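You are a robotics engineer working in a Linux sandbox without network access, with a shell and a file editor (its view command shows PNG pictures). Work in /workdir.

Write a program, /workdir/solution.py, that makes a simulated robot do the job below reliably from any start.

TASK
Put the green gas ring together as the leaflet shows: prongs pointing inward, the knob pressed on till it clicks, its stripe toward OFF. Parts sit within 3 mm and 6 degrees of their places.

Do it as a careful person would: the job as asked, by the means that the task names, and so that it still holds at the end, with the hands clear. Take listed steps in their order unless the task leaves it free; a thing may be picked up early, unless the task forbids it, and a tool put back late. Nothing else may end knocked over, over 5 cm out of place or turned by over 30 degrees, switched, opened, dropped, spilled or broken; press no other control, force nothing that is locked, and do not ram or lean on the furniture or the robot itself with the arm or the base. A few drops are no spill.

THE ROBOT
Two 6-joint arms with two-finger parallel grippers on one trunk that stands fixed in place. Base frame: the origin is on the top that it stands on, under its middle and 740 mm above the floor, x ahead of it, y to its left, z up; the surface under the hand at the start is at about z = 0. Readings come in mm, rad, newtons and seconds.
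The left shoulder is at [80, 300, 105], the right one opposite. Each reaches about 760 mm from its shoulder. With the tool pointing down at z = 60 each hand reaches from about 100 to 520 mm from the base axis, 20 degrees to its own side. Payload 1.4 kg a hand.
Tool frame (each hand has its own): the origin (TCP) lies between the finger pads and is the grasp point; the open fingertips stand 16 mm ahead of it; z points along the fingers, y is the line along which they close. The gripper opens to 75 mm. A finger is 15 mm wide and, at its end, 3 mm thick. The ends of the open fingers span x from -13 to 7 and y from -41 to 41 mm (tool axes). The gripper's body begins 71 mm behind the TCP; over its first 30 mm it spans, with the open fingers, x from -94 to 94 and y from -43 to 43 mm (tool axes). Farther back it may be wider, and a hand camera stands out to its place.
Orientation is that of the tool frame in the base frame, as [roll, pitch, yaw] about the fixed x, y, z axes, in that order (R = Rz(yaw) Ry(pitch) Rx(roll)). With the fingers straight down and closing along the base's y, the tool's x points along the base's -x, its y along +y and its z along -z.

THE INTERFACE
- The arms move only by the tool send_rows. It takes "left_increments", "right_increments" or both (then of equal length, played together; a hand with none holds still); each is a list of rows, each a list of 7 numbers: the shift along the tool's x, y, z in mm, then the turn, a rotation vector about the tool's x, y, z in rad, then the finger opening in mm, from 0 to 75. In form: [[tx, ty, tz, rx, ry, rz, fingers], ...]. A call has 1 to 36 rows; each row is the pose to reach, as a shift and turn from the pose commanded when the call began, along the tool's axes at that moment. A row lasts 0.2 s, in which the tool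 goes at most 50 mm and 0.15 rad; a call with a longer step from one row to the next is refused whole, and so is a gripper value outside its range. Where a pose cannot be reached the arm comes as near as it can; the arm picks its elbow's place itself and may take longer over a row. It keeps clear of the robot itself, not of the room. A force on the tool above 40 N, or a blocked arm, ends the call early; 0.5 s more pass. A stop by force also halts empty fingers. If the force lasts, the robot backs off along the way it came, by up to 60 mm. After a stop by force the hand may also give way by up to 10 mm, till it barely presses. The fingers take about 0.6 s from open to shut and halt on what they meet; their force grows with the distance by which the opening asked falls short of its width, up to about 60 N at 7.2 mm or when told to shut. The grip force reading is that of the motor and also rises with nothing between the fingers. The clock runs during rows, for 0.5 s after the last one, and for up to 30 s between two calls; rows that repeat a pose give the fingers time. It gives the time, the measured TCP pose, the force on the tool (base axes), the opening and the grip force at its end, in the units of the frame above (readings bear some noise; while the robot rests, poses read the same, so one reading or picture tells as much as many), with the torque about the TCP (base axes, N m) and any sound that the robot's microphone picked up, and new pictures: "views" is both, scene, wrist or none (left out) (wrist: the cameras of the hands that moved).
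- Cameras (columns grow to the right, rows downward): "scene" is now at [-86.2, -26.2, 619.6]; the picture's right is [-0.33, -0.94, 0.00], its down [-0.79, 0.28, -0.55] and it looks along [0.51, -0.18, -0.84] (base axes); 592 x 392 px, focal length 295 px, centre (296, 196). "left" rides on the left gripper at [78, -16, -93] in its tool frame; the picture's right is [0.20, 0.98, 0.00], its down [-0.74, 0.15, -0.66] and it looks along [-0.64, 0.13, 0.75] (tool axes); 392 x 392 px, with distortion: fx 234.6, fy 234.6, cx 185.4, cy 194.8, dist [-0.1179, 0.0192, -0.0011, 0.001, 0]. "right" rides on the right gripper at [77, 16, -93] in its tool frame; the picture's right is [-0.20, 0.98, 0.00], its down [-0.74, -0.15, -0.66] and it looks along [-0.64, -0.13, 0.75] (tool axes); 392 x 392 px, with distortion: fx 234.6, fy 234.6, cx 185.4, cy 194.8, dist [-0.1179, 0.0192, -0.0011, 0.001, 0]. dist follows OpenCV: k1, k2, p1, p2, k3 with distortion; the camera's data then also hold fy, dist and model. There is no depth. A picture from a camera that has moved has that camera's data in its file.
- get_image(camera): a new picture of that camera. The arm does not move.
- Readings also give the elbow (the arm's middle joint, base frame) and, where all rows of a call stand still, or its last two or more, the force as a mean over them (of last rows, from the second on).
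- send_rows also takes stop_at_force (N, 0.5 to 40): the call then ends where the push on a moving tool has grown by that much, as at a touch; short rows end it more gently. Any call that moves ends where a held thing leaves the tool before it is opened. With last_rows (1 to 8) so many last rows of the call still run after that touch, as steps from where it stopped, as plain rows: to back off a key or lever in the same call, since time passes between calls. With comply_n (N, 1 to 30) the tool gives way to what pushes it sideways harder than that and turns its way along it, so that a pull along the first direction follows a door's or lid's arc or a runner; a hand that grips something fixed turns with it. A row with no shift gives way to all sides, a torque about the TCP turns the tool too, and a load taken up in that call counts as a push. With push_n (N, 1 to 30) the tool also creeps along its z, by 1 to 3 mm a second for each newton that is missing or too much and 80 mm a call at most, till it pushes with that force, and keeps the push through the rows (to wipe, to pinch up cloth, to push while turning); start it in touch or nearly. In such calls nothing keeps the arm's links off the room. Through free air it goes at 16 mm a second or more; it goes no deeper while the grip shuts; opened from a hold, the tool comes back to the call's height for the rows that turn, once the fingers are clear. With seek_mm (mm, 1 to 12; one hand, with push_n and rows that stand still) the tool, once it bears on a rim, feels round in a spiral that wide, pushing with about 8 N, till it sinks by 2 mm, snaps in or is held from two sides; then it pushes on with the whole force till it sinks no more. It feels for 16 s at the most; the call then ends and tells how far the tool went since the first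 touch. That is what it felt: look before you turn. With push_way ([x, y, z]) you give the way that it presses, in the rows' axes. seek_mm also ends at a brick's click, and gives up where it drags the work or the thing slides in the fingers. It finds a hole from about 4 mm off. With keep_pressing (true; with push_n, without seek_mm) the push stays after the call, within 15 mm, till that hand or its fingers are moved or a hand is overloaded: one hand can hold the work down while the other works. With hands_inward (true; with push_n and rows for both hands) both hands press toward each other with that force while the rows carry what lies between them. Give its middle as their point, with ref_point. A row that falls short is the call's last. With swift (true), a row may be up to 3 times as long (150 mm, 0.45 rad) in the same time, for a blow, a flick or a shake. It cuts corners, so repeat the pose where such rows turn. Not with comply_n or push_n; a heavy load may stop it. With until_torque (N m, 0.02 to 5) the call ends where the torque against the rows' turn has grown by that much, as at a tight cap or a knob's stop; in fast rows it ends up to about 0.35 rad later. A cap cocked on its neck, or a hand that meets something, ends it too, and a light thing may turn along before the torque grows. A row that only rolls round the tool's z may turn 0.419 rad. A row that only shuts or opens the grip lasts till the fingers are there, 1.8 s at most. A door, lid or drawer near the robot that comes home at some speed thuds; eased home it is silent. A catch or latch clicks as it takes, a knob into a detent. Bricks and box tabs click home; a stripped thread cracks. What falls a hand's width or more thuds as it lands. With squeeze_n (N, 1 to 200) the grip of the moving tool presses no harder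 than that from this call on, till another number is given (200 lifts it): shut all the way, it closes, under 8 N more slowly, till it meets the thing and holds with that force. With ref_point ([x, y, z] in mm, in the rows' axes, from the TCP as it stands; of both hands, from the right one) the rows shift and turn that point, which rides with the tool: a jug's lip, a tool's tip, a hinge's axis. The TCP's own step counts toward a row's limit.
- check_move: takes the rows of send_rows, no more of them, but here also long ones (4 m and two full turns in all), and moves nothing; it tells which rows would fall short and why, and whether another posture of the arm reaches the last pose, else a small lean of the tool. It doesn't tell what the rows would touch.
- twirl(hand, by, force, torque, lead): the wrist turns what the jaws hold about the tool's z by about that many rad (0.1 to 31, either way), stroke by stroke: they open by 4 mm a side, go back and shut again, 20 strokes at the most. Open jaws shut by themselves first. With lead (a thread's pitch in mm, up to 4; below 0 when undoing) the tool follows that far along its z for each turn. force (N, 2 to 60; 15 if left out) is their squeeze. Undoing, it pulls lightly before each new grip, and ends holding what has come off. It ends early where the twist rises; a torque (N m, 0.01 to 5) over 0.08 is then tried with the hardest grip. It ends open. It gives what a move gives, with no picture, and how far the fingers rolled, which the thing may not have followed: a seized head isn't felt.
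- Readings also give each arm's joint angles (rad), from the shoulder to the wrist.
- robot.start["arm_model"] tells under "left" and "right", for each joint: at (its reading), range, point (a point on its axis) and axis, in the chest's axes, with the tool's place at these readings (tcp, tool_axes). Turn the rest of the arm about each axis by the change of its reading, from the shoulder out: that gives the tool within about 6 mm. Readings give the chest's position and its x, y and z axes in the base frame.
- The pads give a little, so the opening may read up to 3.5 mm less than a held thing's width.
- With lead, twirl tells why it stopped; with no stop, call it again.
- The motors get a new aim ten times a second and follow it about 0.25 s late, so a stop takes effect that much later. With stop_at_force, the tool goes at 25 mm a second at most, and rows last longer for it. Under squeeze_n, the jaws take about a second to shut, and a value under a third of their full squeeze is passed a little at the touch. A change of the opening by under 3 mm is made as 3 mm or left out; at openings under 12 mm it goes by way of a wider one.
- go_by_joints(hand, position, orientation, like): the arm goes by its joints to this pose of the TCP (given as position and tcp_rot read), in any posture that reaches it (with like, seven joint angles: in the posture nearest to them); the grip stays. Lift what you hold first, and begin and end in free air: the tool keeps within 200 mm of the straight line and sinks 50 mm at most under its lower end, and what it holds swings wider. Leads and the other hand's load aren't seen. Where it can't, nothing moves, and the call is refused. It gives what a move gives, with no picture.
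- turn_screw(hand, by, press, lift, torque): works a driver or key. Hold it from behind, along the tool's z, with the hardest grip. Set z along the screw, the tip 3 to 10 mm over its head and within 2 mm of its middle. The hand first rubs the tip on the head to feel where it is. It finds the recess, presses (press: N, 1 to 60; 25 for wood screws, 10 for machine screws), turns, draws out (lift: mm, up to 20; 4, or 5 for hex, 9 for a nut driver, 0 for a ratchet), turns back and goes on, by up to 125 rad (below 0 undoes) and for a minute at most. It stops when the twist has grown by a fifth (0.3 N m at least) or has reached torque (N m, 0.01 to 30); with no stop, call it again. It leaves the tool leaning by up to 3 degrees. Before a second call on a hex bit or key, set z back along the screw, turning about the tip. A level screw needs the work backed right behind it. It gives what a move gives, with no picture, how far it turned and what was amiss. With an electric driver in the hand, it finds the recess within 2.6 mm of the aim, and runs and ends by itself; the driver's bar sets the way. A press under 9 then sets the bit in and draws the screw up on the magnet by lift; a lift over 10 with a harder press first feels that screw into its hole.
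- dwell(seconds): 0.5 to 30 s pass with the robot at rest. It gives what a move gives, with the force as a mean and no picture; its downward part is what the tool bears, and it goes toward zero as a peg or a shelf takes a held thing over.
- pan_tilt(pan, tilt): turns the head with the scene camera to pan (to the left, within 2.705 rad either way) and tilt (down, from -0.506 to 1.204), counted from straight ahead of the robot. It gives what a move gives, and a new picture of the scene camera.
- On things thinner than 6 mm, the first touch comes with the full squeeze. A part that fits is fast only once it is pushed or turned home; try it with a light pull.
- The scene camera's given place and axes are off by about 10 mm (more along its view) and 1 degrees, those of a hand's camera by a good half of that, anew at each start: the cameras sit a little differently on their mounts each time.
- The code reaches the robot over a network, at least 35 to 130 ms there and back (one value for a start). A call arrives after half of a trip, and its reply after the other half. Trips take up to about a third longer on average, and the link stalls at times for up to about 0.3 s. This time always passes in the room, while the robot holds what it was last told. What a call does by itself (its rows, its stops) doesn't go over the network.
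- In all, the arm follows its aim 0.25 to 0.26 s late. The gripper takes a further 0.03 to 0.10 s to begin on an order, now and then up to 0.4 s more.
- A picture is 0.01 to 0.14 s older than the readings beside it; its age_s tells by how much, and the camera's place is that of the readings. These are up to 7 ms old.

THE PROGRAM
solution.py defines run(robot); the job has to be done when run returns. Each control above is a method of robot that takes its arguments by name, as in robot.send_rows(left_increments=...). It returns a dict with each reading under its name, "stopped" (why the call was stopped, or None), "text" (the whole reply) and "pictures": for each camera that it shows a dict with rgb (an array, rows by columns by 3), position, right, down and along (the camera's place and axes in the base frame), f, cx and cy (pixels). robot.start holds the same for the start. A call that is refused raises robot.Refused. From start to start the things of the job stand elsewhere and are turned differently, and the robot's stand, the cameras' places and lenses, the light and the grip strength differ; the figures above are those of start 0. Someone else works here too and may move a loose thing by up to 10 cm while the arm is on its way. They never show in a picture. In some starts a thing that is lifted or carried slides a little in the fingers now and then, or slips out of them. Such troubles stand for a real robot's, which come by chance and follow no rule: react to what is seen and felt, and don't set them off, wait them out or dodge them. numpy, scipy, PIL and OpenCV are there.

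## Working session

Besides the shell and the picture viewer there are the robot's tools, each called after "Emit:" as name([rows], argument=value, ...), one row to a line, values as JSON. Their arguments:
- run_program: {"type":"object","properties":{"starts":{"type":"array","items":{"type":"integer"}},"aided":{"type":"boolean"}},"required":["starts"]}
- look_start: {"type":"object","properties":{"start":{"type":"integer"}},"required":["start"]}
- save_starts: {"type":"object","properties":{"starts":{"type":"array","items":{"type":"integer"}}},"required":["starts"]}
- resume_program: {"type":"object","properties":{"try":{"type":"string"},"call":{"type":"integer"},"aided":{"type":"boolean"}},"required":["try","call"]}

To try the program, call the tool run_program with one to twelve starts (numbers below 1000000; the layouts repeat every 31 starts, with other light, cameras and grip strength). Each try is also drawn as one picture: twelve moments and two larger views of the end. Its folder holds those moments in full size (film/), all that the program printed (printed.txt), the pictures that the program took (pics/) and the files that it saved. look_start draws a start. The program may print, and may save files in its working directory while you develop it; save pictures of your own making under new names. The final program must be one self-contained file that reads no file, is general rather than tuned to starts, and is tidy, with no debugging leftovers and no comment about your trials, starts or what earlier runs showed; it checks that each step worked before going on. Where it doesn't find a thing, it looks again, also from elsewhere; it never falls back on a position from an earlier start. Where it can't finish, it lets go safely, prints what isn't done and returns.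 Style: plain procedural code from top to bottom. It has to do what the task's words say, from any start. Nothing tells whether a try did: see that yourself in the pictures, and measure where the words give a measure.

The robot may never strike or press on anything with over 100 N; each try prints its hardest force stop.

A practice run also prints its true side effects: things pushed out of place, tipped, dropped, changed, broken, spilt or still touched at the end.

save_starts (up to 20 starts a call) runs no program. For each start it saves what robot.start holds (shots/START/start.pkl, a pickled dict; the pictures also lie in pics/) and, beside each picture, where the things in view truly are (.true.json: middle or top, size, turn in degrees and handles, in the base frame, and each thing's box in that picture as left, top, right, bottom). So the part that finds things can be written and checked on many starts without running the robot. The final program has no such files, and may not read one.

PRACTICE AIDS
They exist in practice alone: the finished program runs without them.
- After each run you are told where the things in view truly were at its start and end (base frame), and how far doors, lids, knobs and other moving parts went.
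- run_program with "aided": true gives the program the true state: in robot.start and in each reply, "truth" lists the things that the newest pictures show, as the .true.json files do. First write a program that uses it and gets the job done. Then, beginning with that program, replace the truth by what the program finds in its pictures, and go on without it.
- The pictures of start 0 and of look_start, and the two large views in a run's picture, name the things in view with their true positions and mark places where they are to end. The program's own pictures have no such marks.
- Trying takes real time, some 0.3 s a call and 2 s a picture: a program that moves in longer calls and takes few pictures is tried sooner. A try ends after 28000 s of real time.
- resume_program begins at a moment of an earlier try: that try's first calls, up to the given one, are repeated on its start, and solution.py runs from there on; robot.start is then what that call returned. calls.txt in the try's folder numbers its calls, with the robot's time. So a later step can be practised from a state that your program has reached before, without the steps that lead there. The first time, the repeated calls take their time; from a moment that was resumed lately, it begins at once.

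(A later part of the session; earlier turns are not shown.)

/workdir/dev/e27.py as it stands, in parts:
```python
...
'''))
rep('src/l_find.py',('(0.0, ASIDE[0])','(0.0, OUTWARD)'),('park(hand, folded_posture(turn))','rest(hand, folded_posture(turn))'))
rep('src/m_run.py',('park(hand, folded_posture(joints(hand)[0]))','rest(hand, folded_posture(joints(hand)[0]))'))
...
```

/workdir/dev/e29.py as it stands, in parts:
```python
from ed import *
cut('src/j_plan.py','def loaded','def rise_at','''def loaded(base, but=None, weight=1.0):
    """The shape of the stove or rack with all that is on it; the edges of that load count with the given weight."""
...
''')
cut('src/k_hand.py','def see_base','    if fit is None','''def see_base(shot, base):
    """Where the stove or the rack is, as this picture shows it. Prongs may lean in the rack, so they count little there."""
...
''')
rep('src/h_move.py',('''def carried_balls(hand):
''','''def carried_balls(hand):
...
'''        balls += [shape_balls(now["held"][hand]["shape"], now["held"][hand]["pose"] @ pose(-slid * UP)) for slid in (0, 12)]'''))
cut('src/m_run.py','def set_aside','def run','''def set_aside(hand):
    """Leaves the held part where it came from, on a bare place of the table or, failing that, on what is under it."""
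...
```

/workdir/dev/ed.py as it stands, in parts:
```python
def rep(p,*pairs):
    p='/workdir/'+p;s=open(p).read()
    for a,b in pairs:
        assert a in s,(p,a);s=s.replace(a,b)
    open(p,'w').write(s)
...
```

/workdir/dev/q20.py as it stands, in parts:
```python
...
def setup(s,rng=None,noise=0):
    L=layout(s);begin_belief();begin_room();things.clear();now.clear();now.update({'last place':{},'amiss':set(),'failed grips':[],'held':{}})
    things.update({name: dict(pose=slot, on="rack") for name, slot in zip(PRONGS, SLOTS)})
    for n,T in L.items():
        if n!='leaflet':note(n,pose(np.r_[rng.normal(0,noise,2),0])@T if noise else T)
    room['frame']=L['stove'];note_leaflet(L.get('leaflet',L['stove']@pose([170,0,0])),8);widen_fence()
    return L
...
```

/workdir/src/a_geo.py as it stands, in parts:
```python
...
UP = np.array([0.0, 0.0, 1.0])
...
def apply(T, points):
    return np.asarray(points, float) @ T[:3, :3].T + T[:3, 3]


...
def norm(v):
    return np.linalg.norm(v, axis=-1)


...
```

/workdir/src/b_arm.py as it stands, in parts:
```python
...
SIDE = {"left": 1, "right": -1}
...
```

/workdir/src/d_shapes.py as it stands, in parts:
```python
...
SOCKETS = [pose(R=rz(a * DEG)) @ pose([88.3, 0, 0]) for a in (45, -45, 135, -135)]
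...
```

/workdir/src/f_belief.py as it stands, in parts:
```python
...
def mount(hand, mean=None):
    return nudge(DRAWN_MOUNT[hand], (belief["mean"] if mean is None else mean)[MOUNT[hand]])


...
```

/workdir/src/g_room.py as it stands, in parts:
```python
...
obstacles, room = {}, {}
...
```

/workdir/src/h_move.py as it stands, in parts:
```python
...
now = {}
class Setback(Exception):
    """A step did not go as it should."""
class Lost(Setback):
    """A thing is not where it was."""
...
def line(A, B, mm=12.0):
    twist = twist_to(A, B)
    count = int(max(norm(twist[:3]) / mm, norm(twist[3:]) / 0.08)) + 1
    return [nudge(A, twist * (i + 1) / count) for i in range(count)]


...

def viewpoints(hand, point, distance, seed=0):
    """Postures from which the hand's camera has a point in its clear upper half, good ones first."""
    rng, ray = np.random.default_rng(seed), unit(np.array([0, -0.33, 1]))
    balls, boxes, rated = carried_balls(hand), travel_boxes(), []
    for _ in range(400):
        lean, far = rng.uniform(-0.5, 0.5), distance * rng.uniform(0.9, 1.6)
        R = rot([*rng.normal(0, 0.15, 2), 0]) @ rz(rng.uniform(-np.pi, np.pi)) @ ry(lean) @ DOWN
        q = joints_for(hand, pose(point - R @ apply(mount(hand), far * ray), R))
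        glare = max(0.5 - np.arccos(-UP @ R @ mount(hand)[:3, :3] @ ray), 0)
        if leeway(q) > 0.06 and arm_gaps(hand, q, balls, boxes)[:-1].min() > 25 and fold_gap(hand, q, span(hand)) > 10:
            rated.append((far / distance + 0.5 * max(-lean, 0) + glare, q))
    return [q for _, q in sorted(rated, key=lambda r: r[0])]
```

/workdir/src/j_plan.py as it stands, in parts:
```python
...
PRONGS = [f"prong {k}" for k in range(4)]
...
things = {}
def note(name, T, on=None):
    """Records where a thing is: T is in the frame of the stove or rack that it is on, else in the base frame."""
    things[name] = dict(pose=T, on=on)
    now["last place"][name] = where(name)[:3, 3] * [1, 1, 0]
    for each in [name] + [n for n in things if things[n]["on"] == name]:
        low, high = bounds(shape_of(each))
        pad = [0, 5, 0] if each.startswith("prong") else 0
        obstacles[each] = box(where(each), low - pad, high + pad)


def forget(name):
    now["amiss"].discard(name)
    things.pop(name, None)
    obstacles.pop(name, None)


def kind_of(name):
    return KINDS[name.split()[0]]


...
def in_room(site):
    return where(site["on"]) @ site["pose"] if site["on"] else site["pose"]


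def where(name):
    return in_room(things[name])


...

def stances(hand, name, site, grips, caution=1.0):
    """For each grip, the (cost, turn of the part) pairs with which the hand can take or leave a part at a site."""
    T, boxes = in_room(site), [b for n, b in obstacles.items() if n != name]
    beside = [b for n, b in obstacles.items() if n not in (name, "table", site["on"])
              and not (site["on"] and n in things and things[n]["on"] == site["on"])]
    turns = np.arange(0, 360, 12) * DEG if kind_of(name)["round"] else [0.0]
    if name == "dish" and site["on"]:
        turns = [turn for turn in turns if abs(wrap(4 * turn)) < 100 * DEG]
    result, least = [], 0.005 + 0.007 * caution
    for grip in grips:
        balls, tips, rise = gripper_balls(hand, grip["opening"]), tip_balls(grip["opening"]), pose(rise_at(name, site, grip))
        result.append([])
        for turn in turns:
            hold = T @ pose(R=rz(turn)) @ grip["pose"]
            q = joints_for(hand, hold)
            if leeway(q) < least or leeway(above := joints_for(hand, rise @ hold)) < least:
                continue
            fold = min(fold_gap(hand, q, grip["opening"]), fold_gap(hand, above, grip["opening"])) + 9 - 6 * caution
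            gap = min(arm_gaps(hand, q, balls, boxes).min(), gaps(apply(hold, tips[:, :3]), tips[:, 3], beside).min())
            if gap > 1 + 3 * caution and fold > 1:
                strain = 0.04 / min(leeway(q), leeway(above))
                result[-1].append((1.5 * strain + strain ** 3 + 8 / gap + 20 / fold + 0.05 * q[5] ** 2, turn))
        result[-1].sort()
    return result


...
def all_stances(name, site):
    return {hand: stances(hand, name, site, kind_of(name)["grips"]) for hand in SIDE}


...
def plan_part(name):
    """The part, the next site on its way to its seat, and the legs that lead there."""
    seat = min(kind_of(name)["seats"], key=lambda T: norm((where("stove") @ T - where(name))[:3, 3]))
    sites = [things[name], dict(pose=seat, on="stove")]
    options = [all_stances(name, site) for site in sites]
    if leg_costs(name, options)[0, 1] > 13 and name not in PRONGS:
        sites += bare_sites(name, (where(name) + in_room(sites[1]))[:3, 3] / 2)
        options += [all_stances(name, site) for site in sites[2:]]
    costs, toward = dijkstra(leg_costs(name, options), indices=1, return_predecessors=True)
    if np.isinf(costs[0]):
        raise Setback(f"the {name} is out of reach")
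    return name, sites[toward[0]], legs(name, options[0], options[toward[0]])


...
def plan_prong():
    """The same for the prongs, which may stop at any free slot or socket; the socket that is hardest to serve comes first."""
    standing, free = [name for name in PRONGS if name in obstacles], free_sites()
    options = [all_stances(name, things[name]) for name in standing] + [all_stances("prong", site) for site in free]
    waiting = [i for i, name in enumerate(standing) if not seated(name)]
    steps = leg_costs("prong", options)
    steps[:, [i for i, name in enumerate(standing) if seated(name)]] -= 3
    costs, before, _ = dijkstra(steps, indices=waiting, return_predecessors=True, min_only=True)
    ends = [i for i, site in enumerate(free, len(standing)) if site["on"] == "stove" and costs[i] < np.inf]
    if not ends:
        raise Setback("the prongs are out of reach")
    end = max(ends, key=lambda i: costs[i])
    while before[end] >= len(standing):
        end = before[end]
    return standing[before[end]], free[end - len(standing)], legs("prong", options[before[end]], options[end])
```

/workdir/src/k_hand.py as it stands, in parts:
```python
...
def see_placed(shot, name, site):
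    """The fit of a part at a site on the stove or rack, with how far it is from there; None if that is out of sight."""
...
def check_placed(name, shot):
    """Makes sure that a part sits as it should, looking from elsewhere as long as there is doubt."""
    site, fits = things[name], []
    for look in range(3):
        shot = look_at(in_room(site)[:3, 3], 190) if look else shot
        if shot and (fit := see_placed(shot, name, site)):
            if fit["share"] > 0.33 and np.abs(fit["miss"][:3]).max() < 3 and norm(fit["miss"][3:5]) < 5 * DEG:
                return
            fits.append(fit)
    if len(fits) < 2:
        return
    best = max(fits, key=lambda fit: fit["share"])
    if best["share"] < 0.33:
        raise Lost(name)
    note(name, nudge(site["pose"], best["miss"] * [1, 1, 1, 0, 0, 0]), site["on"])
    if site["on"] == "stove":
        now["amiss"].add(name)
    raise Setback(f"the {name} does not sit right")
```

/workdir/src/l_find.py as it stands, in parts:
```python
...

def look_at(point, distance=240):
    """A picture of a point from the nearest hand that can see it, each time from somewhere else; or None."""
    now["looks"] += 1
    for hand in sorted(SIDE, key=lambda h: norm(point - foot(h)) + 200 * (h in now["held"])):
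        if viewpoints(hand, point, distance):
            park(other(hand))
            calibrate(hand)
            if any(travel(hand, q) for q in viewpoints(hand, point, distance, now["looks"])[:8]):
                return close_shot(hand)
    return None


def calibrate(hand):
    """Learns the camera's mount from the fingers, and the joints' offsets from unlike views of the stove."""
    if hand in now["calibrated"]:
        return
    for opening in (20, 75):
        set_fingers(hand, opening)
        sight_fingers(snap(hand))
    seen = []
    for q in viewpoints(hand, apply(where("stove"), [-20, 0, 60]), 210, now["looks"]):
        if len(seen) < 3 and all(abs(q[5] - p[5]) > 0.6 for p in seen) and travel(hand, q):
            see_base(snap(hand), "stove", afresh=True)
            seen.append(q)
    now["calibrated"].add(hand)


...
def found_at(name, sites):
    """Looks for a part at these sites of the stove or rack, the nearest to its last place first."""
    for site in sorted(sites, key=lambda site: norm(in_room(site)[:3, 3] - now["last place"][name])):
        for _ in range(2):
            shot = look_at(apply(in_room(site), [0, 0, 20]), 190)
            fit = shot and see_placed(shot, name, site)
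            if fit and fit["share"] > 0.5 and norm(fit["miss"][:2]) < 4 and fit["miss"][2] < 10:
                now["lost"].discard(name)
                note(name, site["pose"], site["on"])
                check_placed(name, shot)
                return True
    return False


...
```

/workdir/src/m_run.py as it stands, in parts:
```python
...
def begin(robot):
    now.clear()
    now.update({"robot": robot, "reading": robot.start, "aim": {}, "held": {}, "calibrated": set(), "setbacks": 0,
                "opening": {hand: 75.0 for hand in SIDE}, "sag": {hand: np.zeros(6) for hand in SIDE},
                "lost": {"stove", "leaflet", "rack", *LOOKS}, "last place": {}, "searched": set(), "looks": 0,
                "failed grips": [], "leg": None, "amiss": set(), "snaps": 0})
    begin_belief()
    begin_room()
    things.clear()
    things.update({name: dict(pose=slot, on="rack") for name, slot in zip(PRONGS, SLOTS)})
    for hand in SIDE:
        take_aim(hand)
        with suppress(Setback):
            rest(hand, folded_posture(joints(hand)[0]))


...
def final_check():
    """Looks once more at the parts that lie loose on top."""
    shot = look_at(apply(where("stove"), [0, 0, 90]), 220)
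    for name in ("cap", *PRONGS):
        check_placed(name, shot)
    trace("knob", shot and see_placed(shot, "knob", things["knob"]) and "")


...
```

View /workdir/v/a.png

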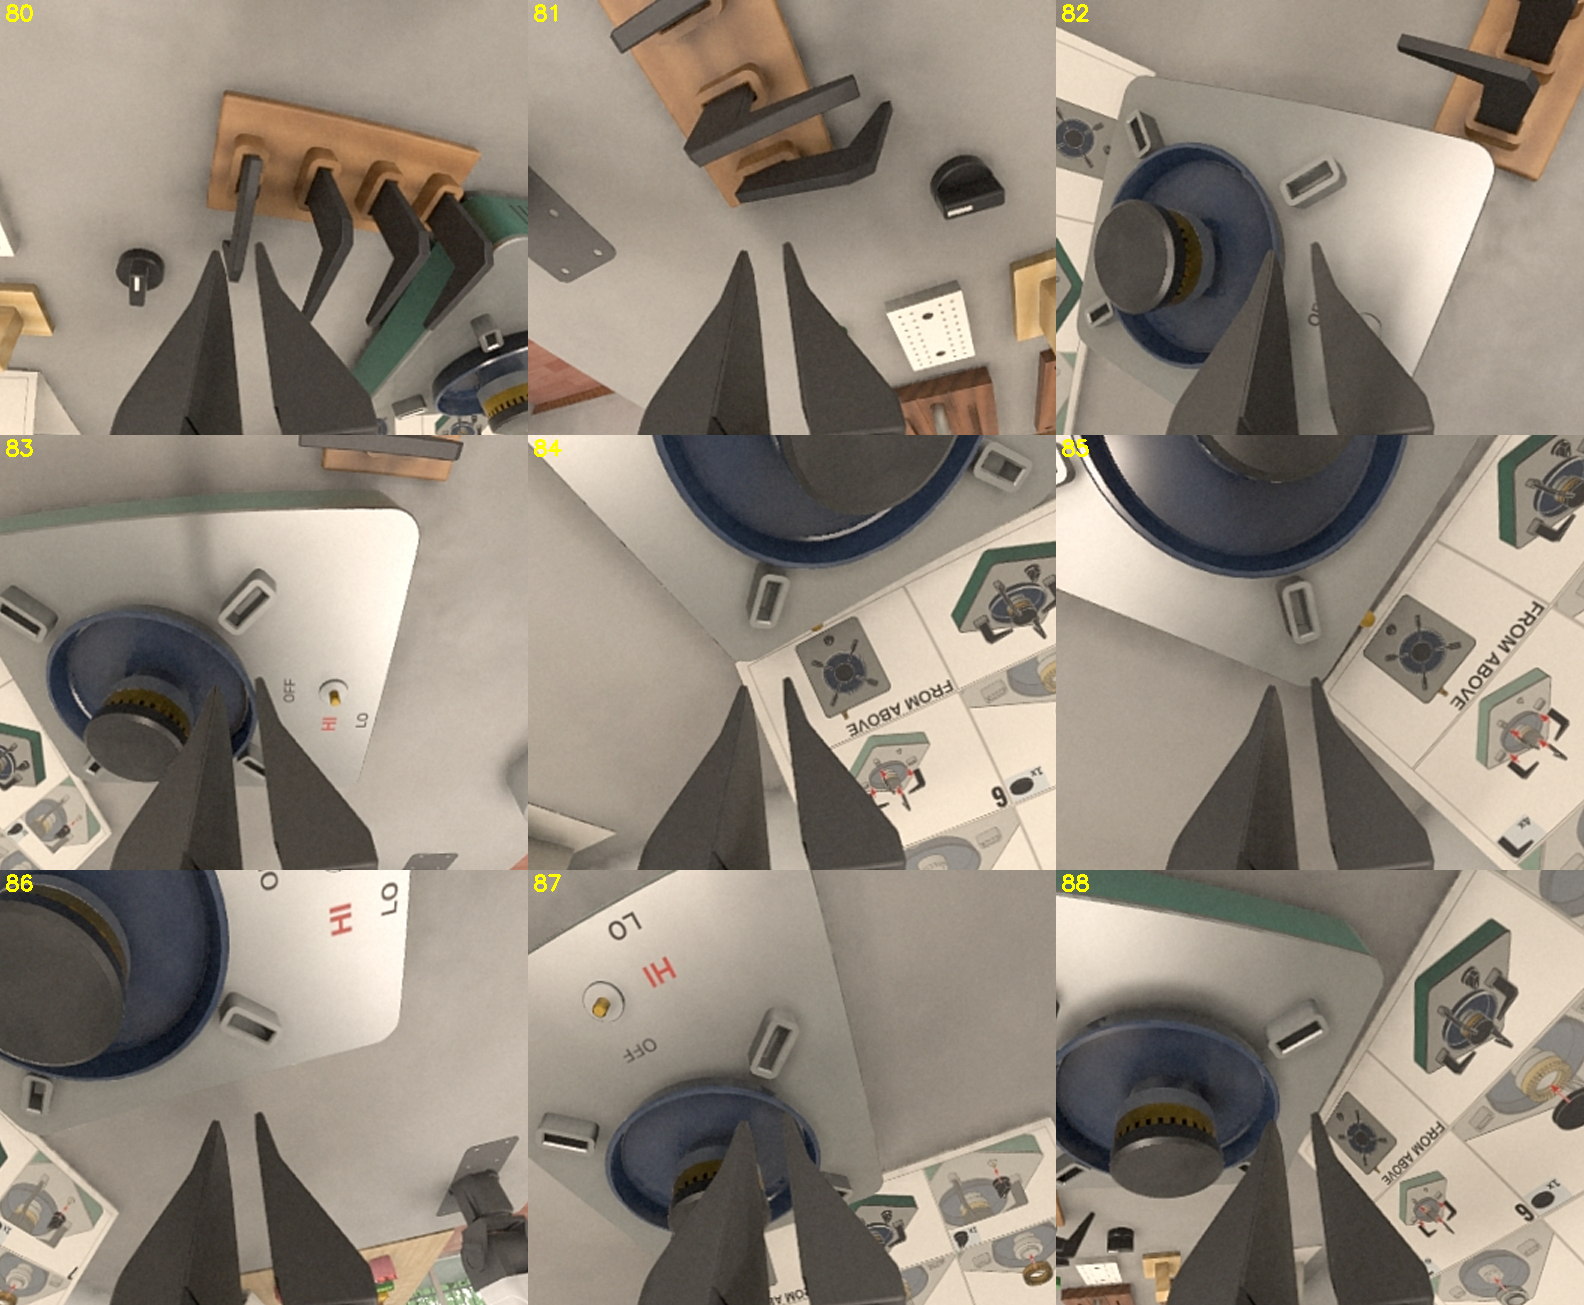

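```bash
cd /workdir/dev; python3 - <<'E'
from ed import *
rep('src/h_move.py',
('''def viewpoints(hand, point, distance, seed=0):
    """Postures from which the hand's camera has a point in its clear upper half, good ones first."""''',
'''def viewpoints(hand, point, distance, seed=0, along=np.zeros(3)):
    """Postures from which the hand's camera has a point in its clear upper half, good ones first; best along the given line."""'''),
('''        glare = max(0.5 - np.arccos(-UP @ R @ mount(hand)[:3, :3] @ ray), 0)
''','''        sightline = R @ mount(hand)[:3, :3] @ ray
        glare = max(0.5 - np.arccos(-UP @ sightline), 0)
'''),
("0.5 * max(-lean, 0) + glare, q))","0.5 * max(-lean, 0) + glare - 1.5 * min(abs(along @ sightline), 0.7), q))"))
rep('src/l_find.py',
('''def look_at(point, distance=240):''','''def look_at(point, distance=240, along=np.zeros(3)):'''),
('''viewpoints(hand, point, distance, now["looks"])[:8]''','''viewpoints(hand, point, distance, now["looks"], along)[:8]'''),
('''    """Looks for a part at these sites of the stove or rack, the nearest to its last place first."""
    for site in sorted(sites, key=lambda site: norm(in_room(site)[:3, 3] - now["last place"][name])):
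        for _ in range(2):
            shot = look_at(apply(in_room(site), [0, 0, 20]), 190)
            fit = shot and see_placed(shot, name, site)
            if fit and fit["share"] > 0.5 and norm(fit["miss"][:2]) < 4 and fit["miss"][2] < 10:
''','''    """Looks for a part at these sites of the stove or rack, the nearest to its last place first."""
    for site in sorted(sites, key=lambda site: norm(in_room(site)[:3, 3] - now["last place"][name])):
        for _ in range(2):
            shot = look_at_site(name, site)
            fit = shot and see_placed(shot, name, site)
            if fit and fit["share"] > 0.42 and norm(fit["miss"][:2]) < 4 and fit["miss"][2] < 10:
                obstacles.pop((name, "perhaps"), None)
'''),
('''def calibrate(hand):''','''def look_at_site(name, site):
    """A close picture of a part's site; a prong is seen face on."""
    T = in_room(site)
    return look_at(apply(T, [0, 0, 20]), 190, T[:3, 1] * (name in PRONGS))


def calibrate(hand):'''))
rep('src/k_hand.py',
('''shot = look_at(in_room(site)[:3, 3], 190) if look else shot''','''shot = look_at_site(name, site) if look else shot'''))
rep('src/m_run.py',
('''    shot = look_at(apply(where("stove"), [0, 0, 90]), 220)
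    for name in ("cap", *PRONGS):
        check_placed(name, shot)
''','''    for socket in SOCKETS[:2]:
        across = (where("stove") @ socket)[:3, 1]
        shot = look_at(apply(where("stove"), [0, 0, 90]), 220, across)
        for name in ["cap"] + [name for name in PRONGS if abs(where(name)[:3, 1] @ across) > 0.7]:
            check_placed(name, shot)
'''),
('''        now["last place"][name] = where(name)[:3, 3] * [1, 1, 0]
        forget(name)
''','''        now["last place"][name] = where(name)[:3, 3] * [1, 1, 0]
        if things[name]["on"]:
            obstacles[name, "perhaps"] = obstacles[name]
        forget(name)
'''),
('''"snaps": 0})''','''"snaps": 0, "caution": 1.0})'''))
rep('src/j_plan.py',
('''def stances(hand, name, site, grips, caution=1.0):''','''def stances(hand, name, site, grips, caution):'''),
('''kind_of(name)["grips"]) for hand in SIDE}''','''kind_of(name)["grips"], now["caution"]) for hand in SIDE}'''),
('''        raise Setback(f"the {name} is out of reach")''','''        now["caution"] /= 2
        raise Setback(f"the {name} is out of reach") if things[name]["on"] else Lost(name)'''),
('''        raise Setback("the prongs are out of reach")''','''        now["caution"] /= 2
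        raise Setback("the prongs are out of reach")'''),
('''    things[name] = dict(pose=T, on=on)
''','''    things[name] = dict(pose=T, on=on)
    obstacles.pop((name, "perhaps"), None)
'''))
rep('src/l_find.py',('''                obstacles.pop((name, "perhaps"), None)
''',''))
E
sed -i "s/'held':{}}/'held':{},'caution':1.0}/" q20.py; python3 build.py hook.py t5.py; python3 lint.py; cat t6.py t7.py | head -80
```

```text
2138 lines
unused []
ORDER[:]=["knob",*PRONGS]
CAP=1500
RNG=[None]
def shivering(hand,poses,strengths):
    aims=[]
    for i,(T,a) in enumerate(zip(poses,strengths)):
        q=np.clip(joints_for(hand,T)+now["sag"][hand],LOWEST,HIGHEST)
        shiver=SHIVER*np.minimum(1,np.minimum(q-LOWEST,HIGHEST-q)/np.abs(SHIVER))*np.clip(fold_gap(hand,q,span(hand))/15,0.4,1)
        aims.append(forward(hand,q+a*(-1)**i*shiver))
    move(hand,aims)
def lineup2(hand,site):
    held=now["held"][hand];low=kind_of(held["name"])["entry"]+4.5
    for look in range(6):
        seat,miss=see_miss(hand,site)
        trace("align",held["name"],miss)
        if low-3.5<miss[2]<low+5 and norm(miss[:2])<2 and norm(miss[3:]*[1,1,.5])<1.2*DEG:break
        if miss[2]>low+22 or norm(miss[:2])>5:settle(hand,pose((low+12)*UP)@seat@inv(held["pose"]),3,held["pose"][:3,3])
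        else:settle(hand,pose(low*UP)@seat@inv(held["pose"]),1.5,held["pose"][:3,3])
    return seat
def trial(hand,site):
    rng=RNG[0];held=now["held"][hand];name=held["name"];entry=kind_of(name)["entry"];low=entry+4.5
    seat=lineup2(hand,site);P=inv(held["pose"])
    dx,dy=rng.choice([0,0,0,1.5,-1.5,3,-3]),rng.choice([0,0,1,-1,2,-2])
    at=lambda h,r=0,f=0:seat@pose([dx+r*np.cos(f),dy+r*np.sin(f),h])@P
    felt=lambda:twist_to(seat,tool(hand)@held["pose"])
    if rng.random()<0.12:
        settle(hand,at(low),0.6,held["pose"][:3,3]);m0=felt()
        press(hand,6,seek_mm=3);m1=m2=felt();tag='A 0 0 0'
    else:
        a,d,r=rng.choice([.35,.6,.9]),rng.choice([4,8]),rng.choice([2.5,5])
        shivering(hand,[at(h) for h in np.r_[[low]*4,np.linspace(low,entry-d,14),entry-d,entry-d]],[a]*17+[a*.6,a*.3,0]);m1=m0=felt()
        if m1[2]>entry-2:
            u=np.linspace(0,1,36)
            shivering(hand,[at(entry-d,r*min(1,1.3*t,(1-t)*8),t*6*np.pi) for t in u],[a]*33+[a*.6,a*.3,0])
        m2=felt();tag='W %.2f %d %.1f'%(a,d,r)
    _,miss=see_miss(hand,site)
    trace('TRIAL',name.split()[0],hand,round(-np.arcsin(held['grip']['pose'][2,0])/DEG),site['on'],tag,float(dx),float(dy),m0,m2,miss)
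    if miss[2]<entry-2 and rng.random()<.5:
        shivering(hand,[seat@pose([0,0,h])@P for h in np.r_[np.linspace(miss[2],-3,12),[-3]*6]],[.6]*15+[.4,.2,0])
        _,miss=see_miss(hand,site);trace('DOWN',name.split()[0],felt(),miss)
    slide(hand,(entry+7-miss[2])*UP)
_put=put
def put(hand,site):
    name=now["held"][hand]["name"]
    if RNG[0] is None:RNG[0]=np.random.default_rng(int(1e3*abs(where('stove')[0,3])))
    if site["on"] and now["held"][hand]["tries"]==1:
        s=carry(hand,site)
        for k in range(8 if name=='knob' else 7):trial(hand,s)
        now["held"][hand]["presses"]=0
    _put(hand,site)
def final_check():pass
_begin=begin
def begin(robot):
    _begin(robot);now["searched"]|={"dish","head","ring","cap"}
CAP=540;MAXSET=3
ORDER[:]=PRONGS
_begin=begin
def begin(robot):
    _begin(robot);now['lost']-={'leaflet',*LOOKS}
def see_held(shot, base=None):
    return np.eye(4)
def plan_prong():
    best=None
    for name in [n for n in PRONGS if n in obstacles]:
        o=all_stances(name,things[name]);L=legs(name,o,o)
        L=sorted(L,key=lambda l:l['cost']-4*(20<abs(np.arcsin(l['grip']['pose'][2,0])/DEG)<30))
        if L and (best is None or L[0]['cost']<best[2][0]['cost']):best=name,things[name],L
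    return best
def put(hand, site):
    held=now['held'][hand];trace('T',tool(hand)[:3,2].round(2),tool(hand)[:3,0].round(2))
    try:
        slide(hand,30*UP,8)
    except Setback:pass
    d=unit((foot(hand)-tool(hand)[:3,3])*[1,1,0])*40
    for k in range(9):
        slide(hand,d,5);slide(hand,-d,5);snap(hand)
    now['held'].pop(hand)
    for _ in range(1):
        try:slide(hand,d*2.5,8);set_fingers(hand,30)
        except Setback:pass
```

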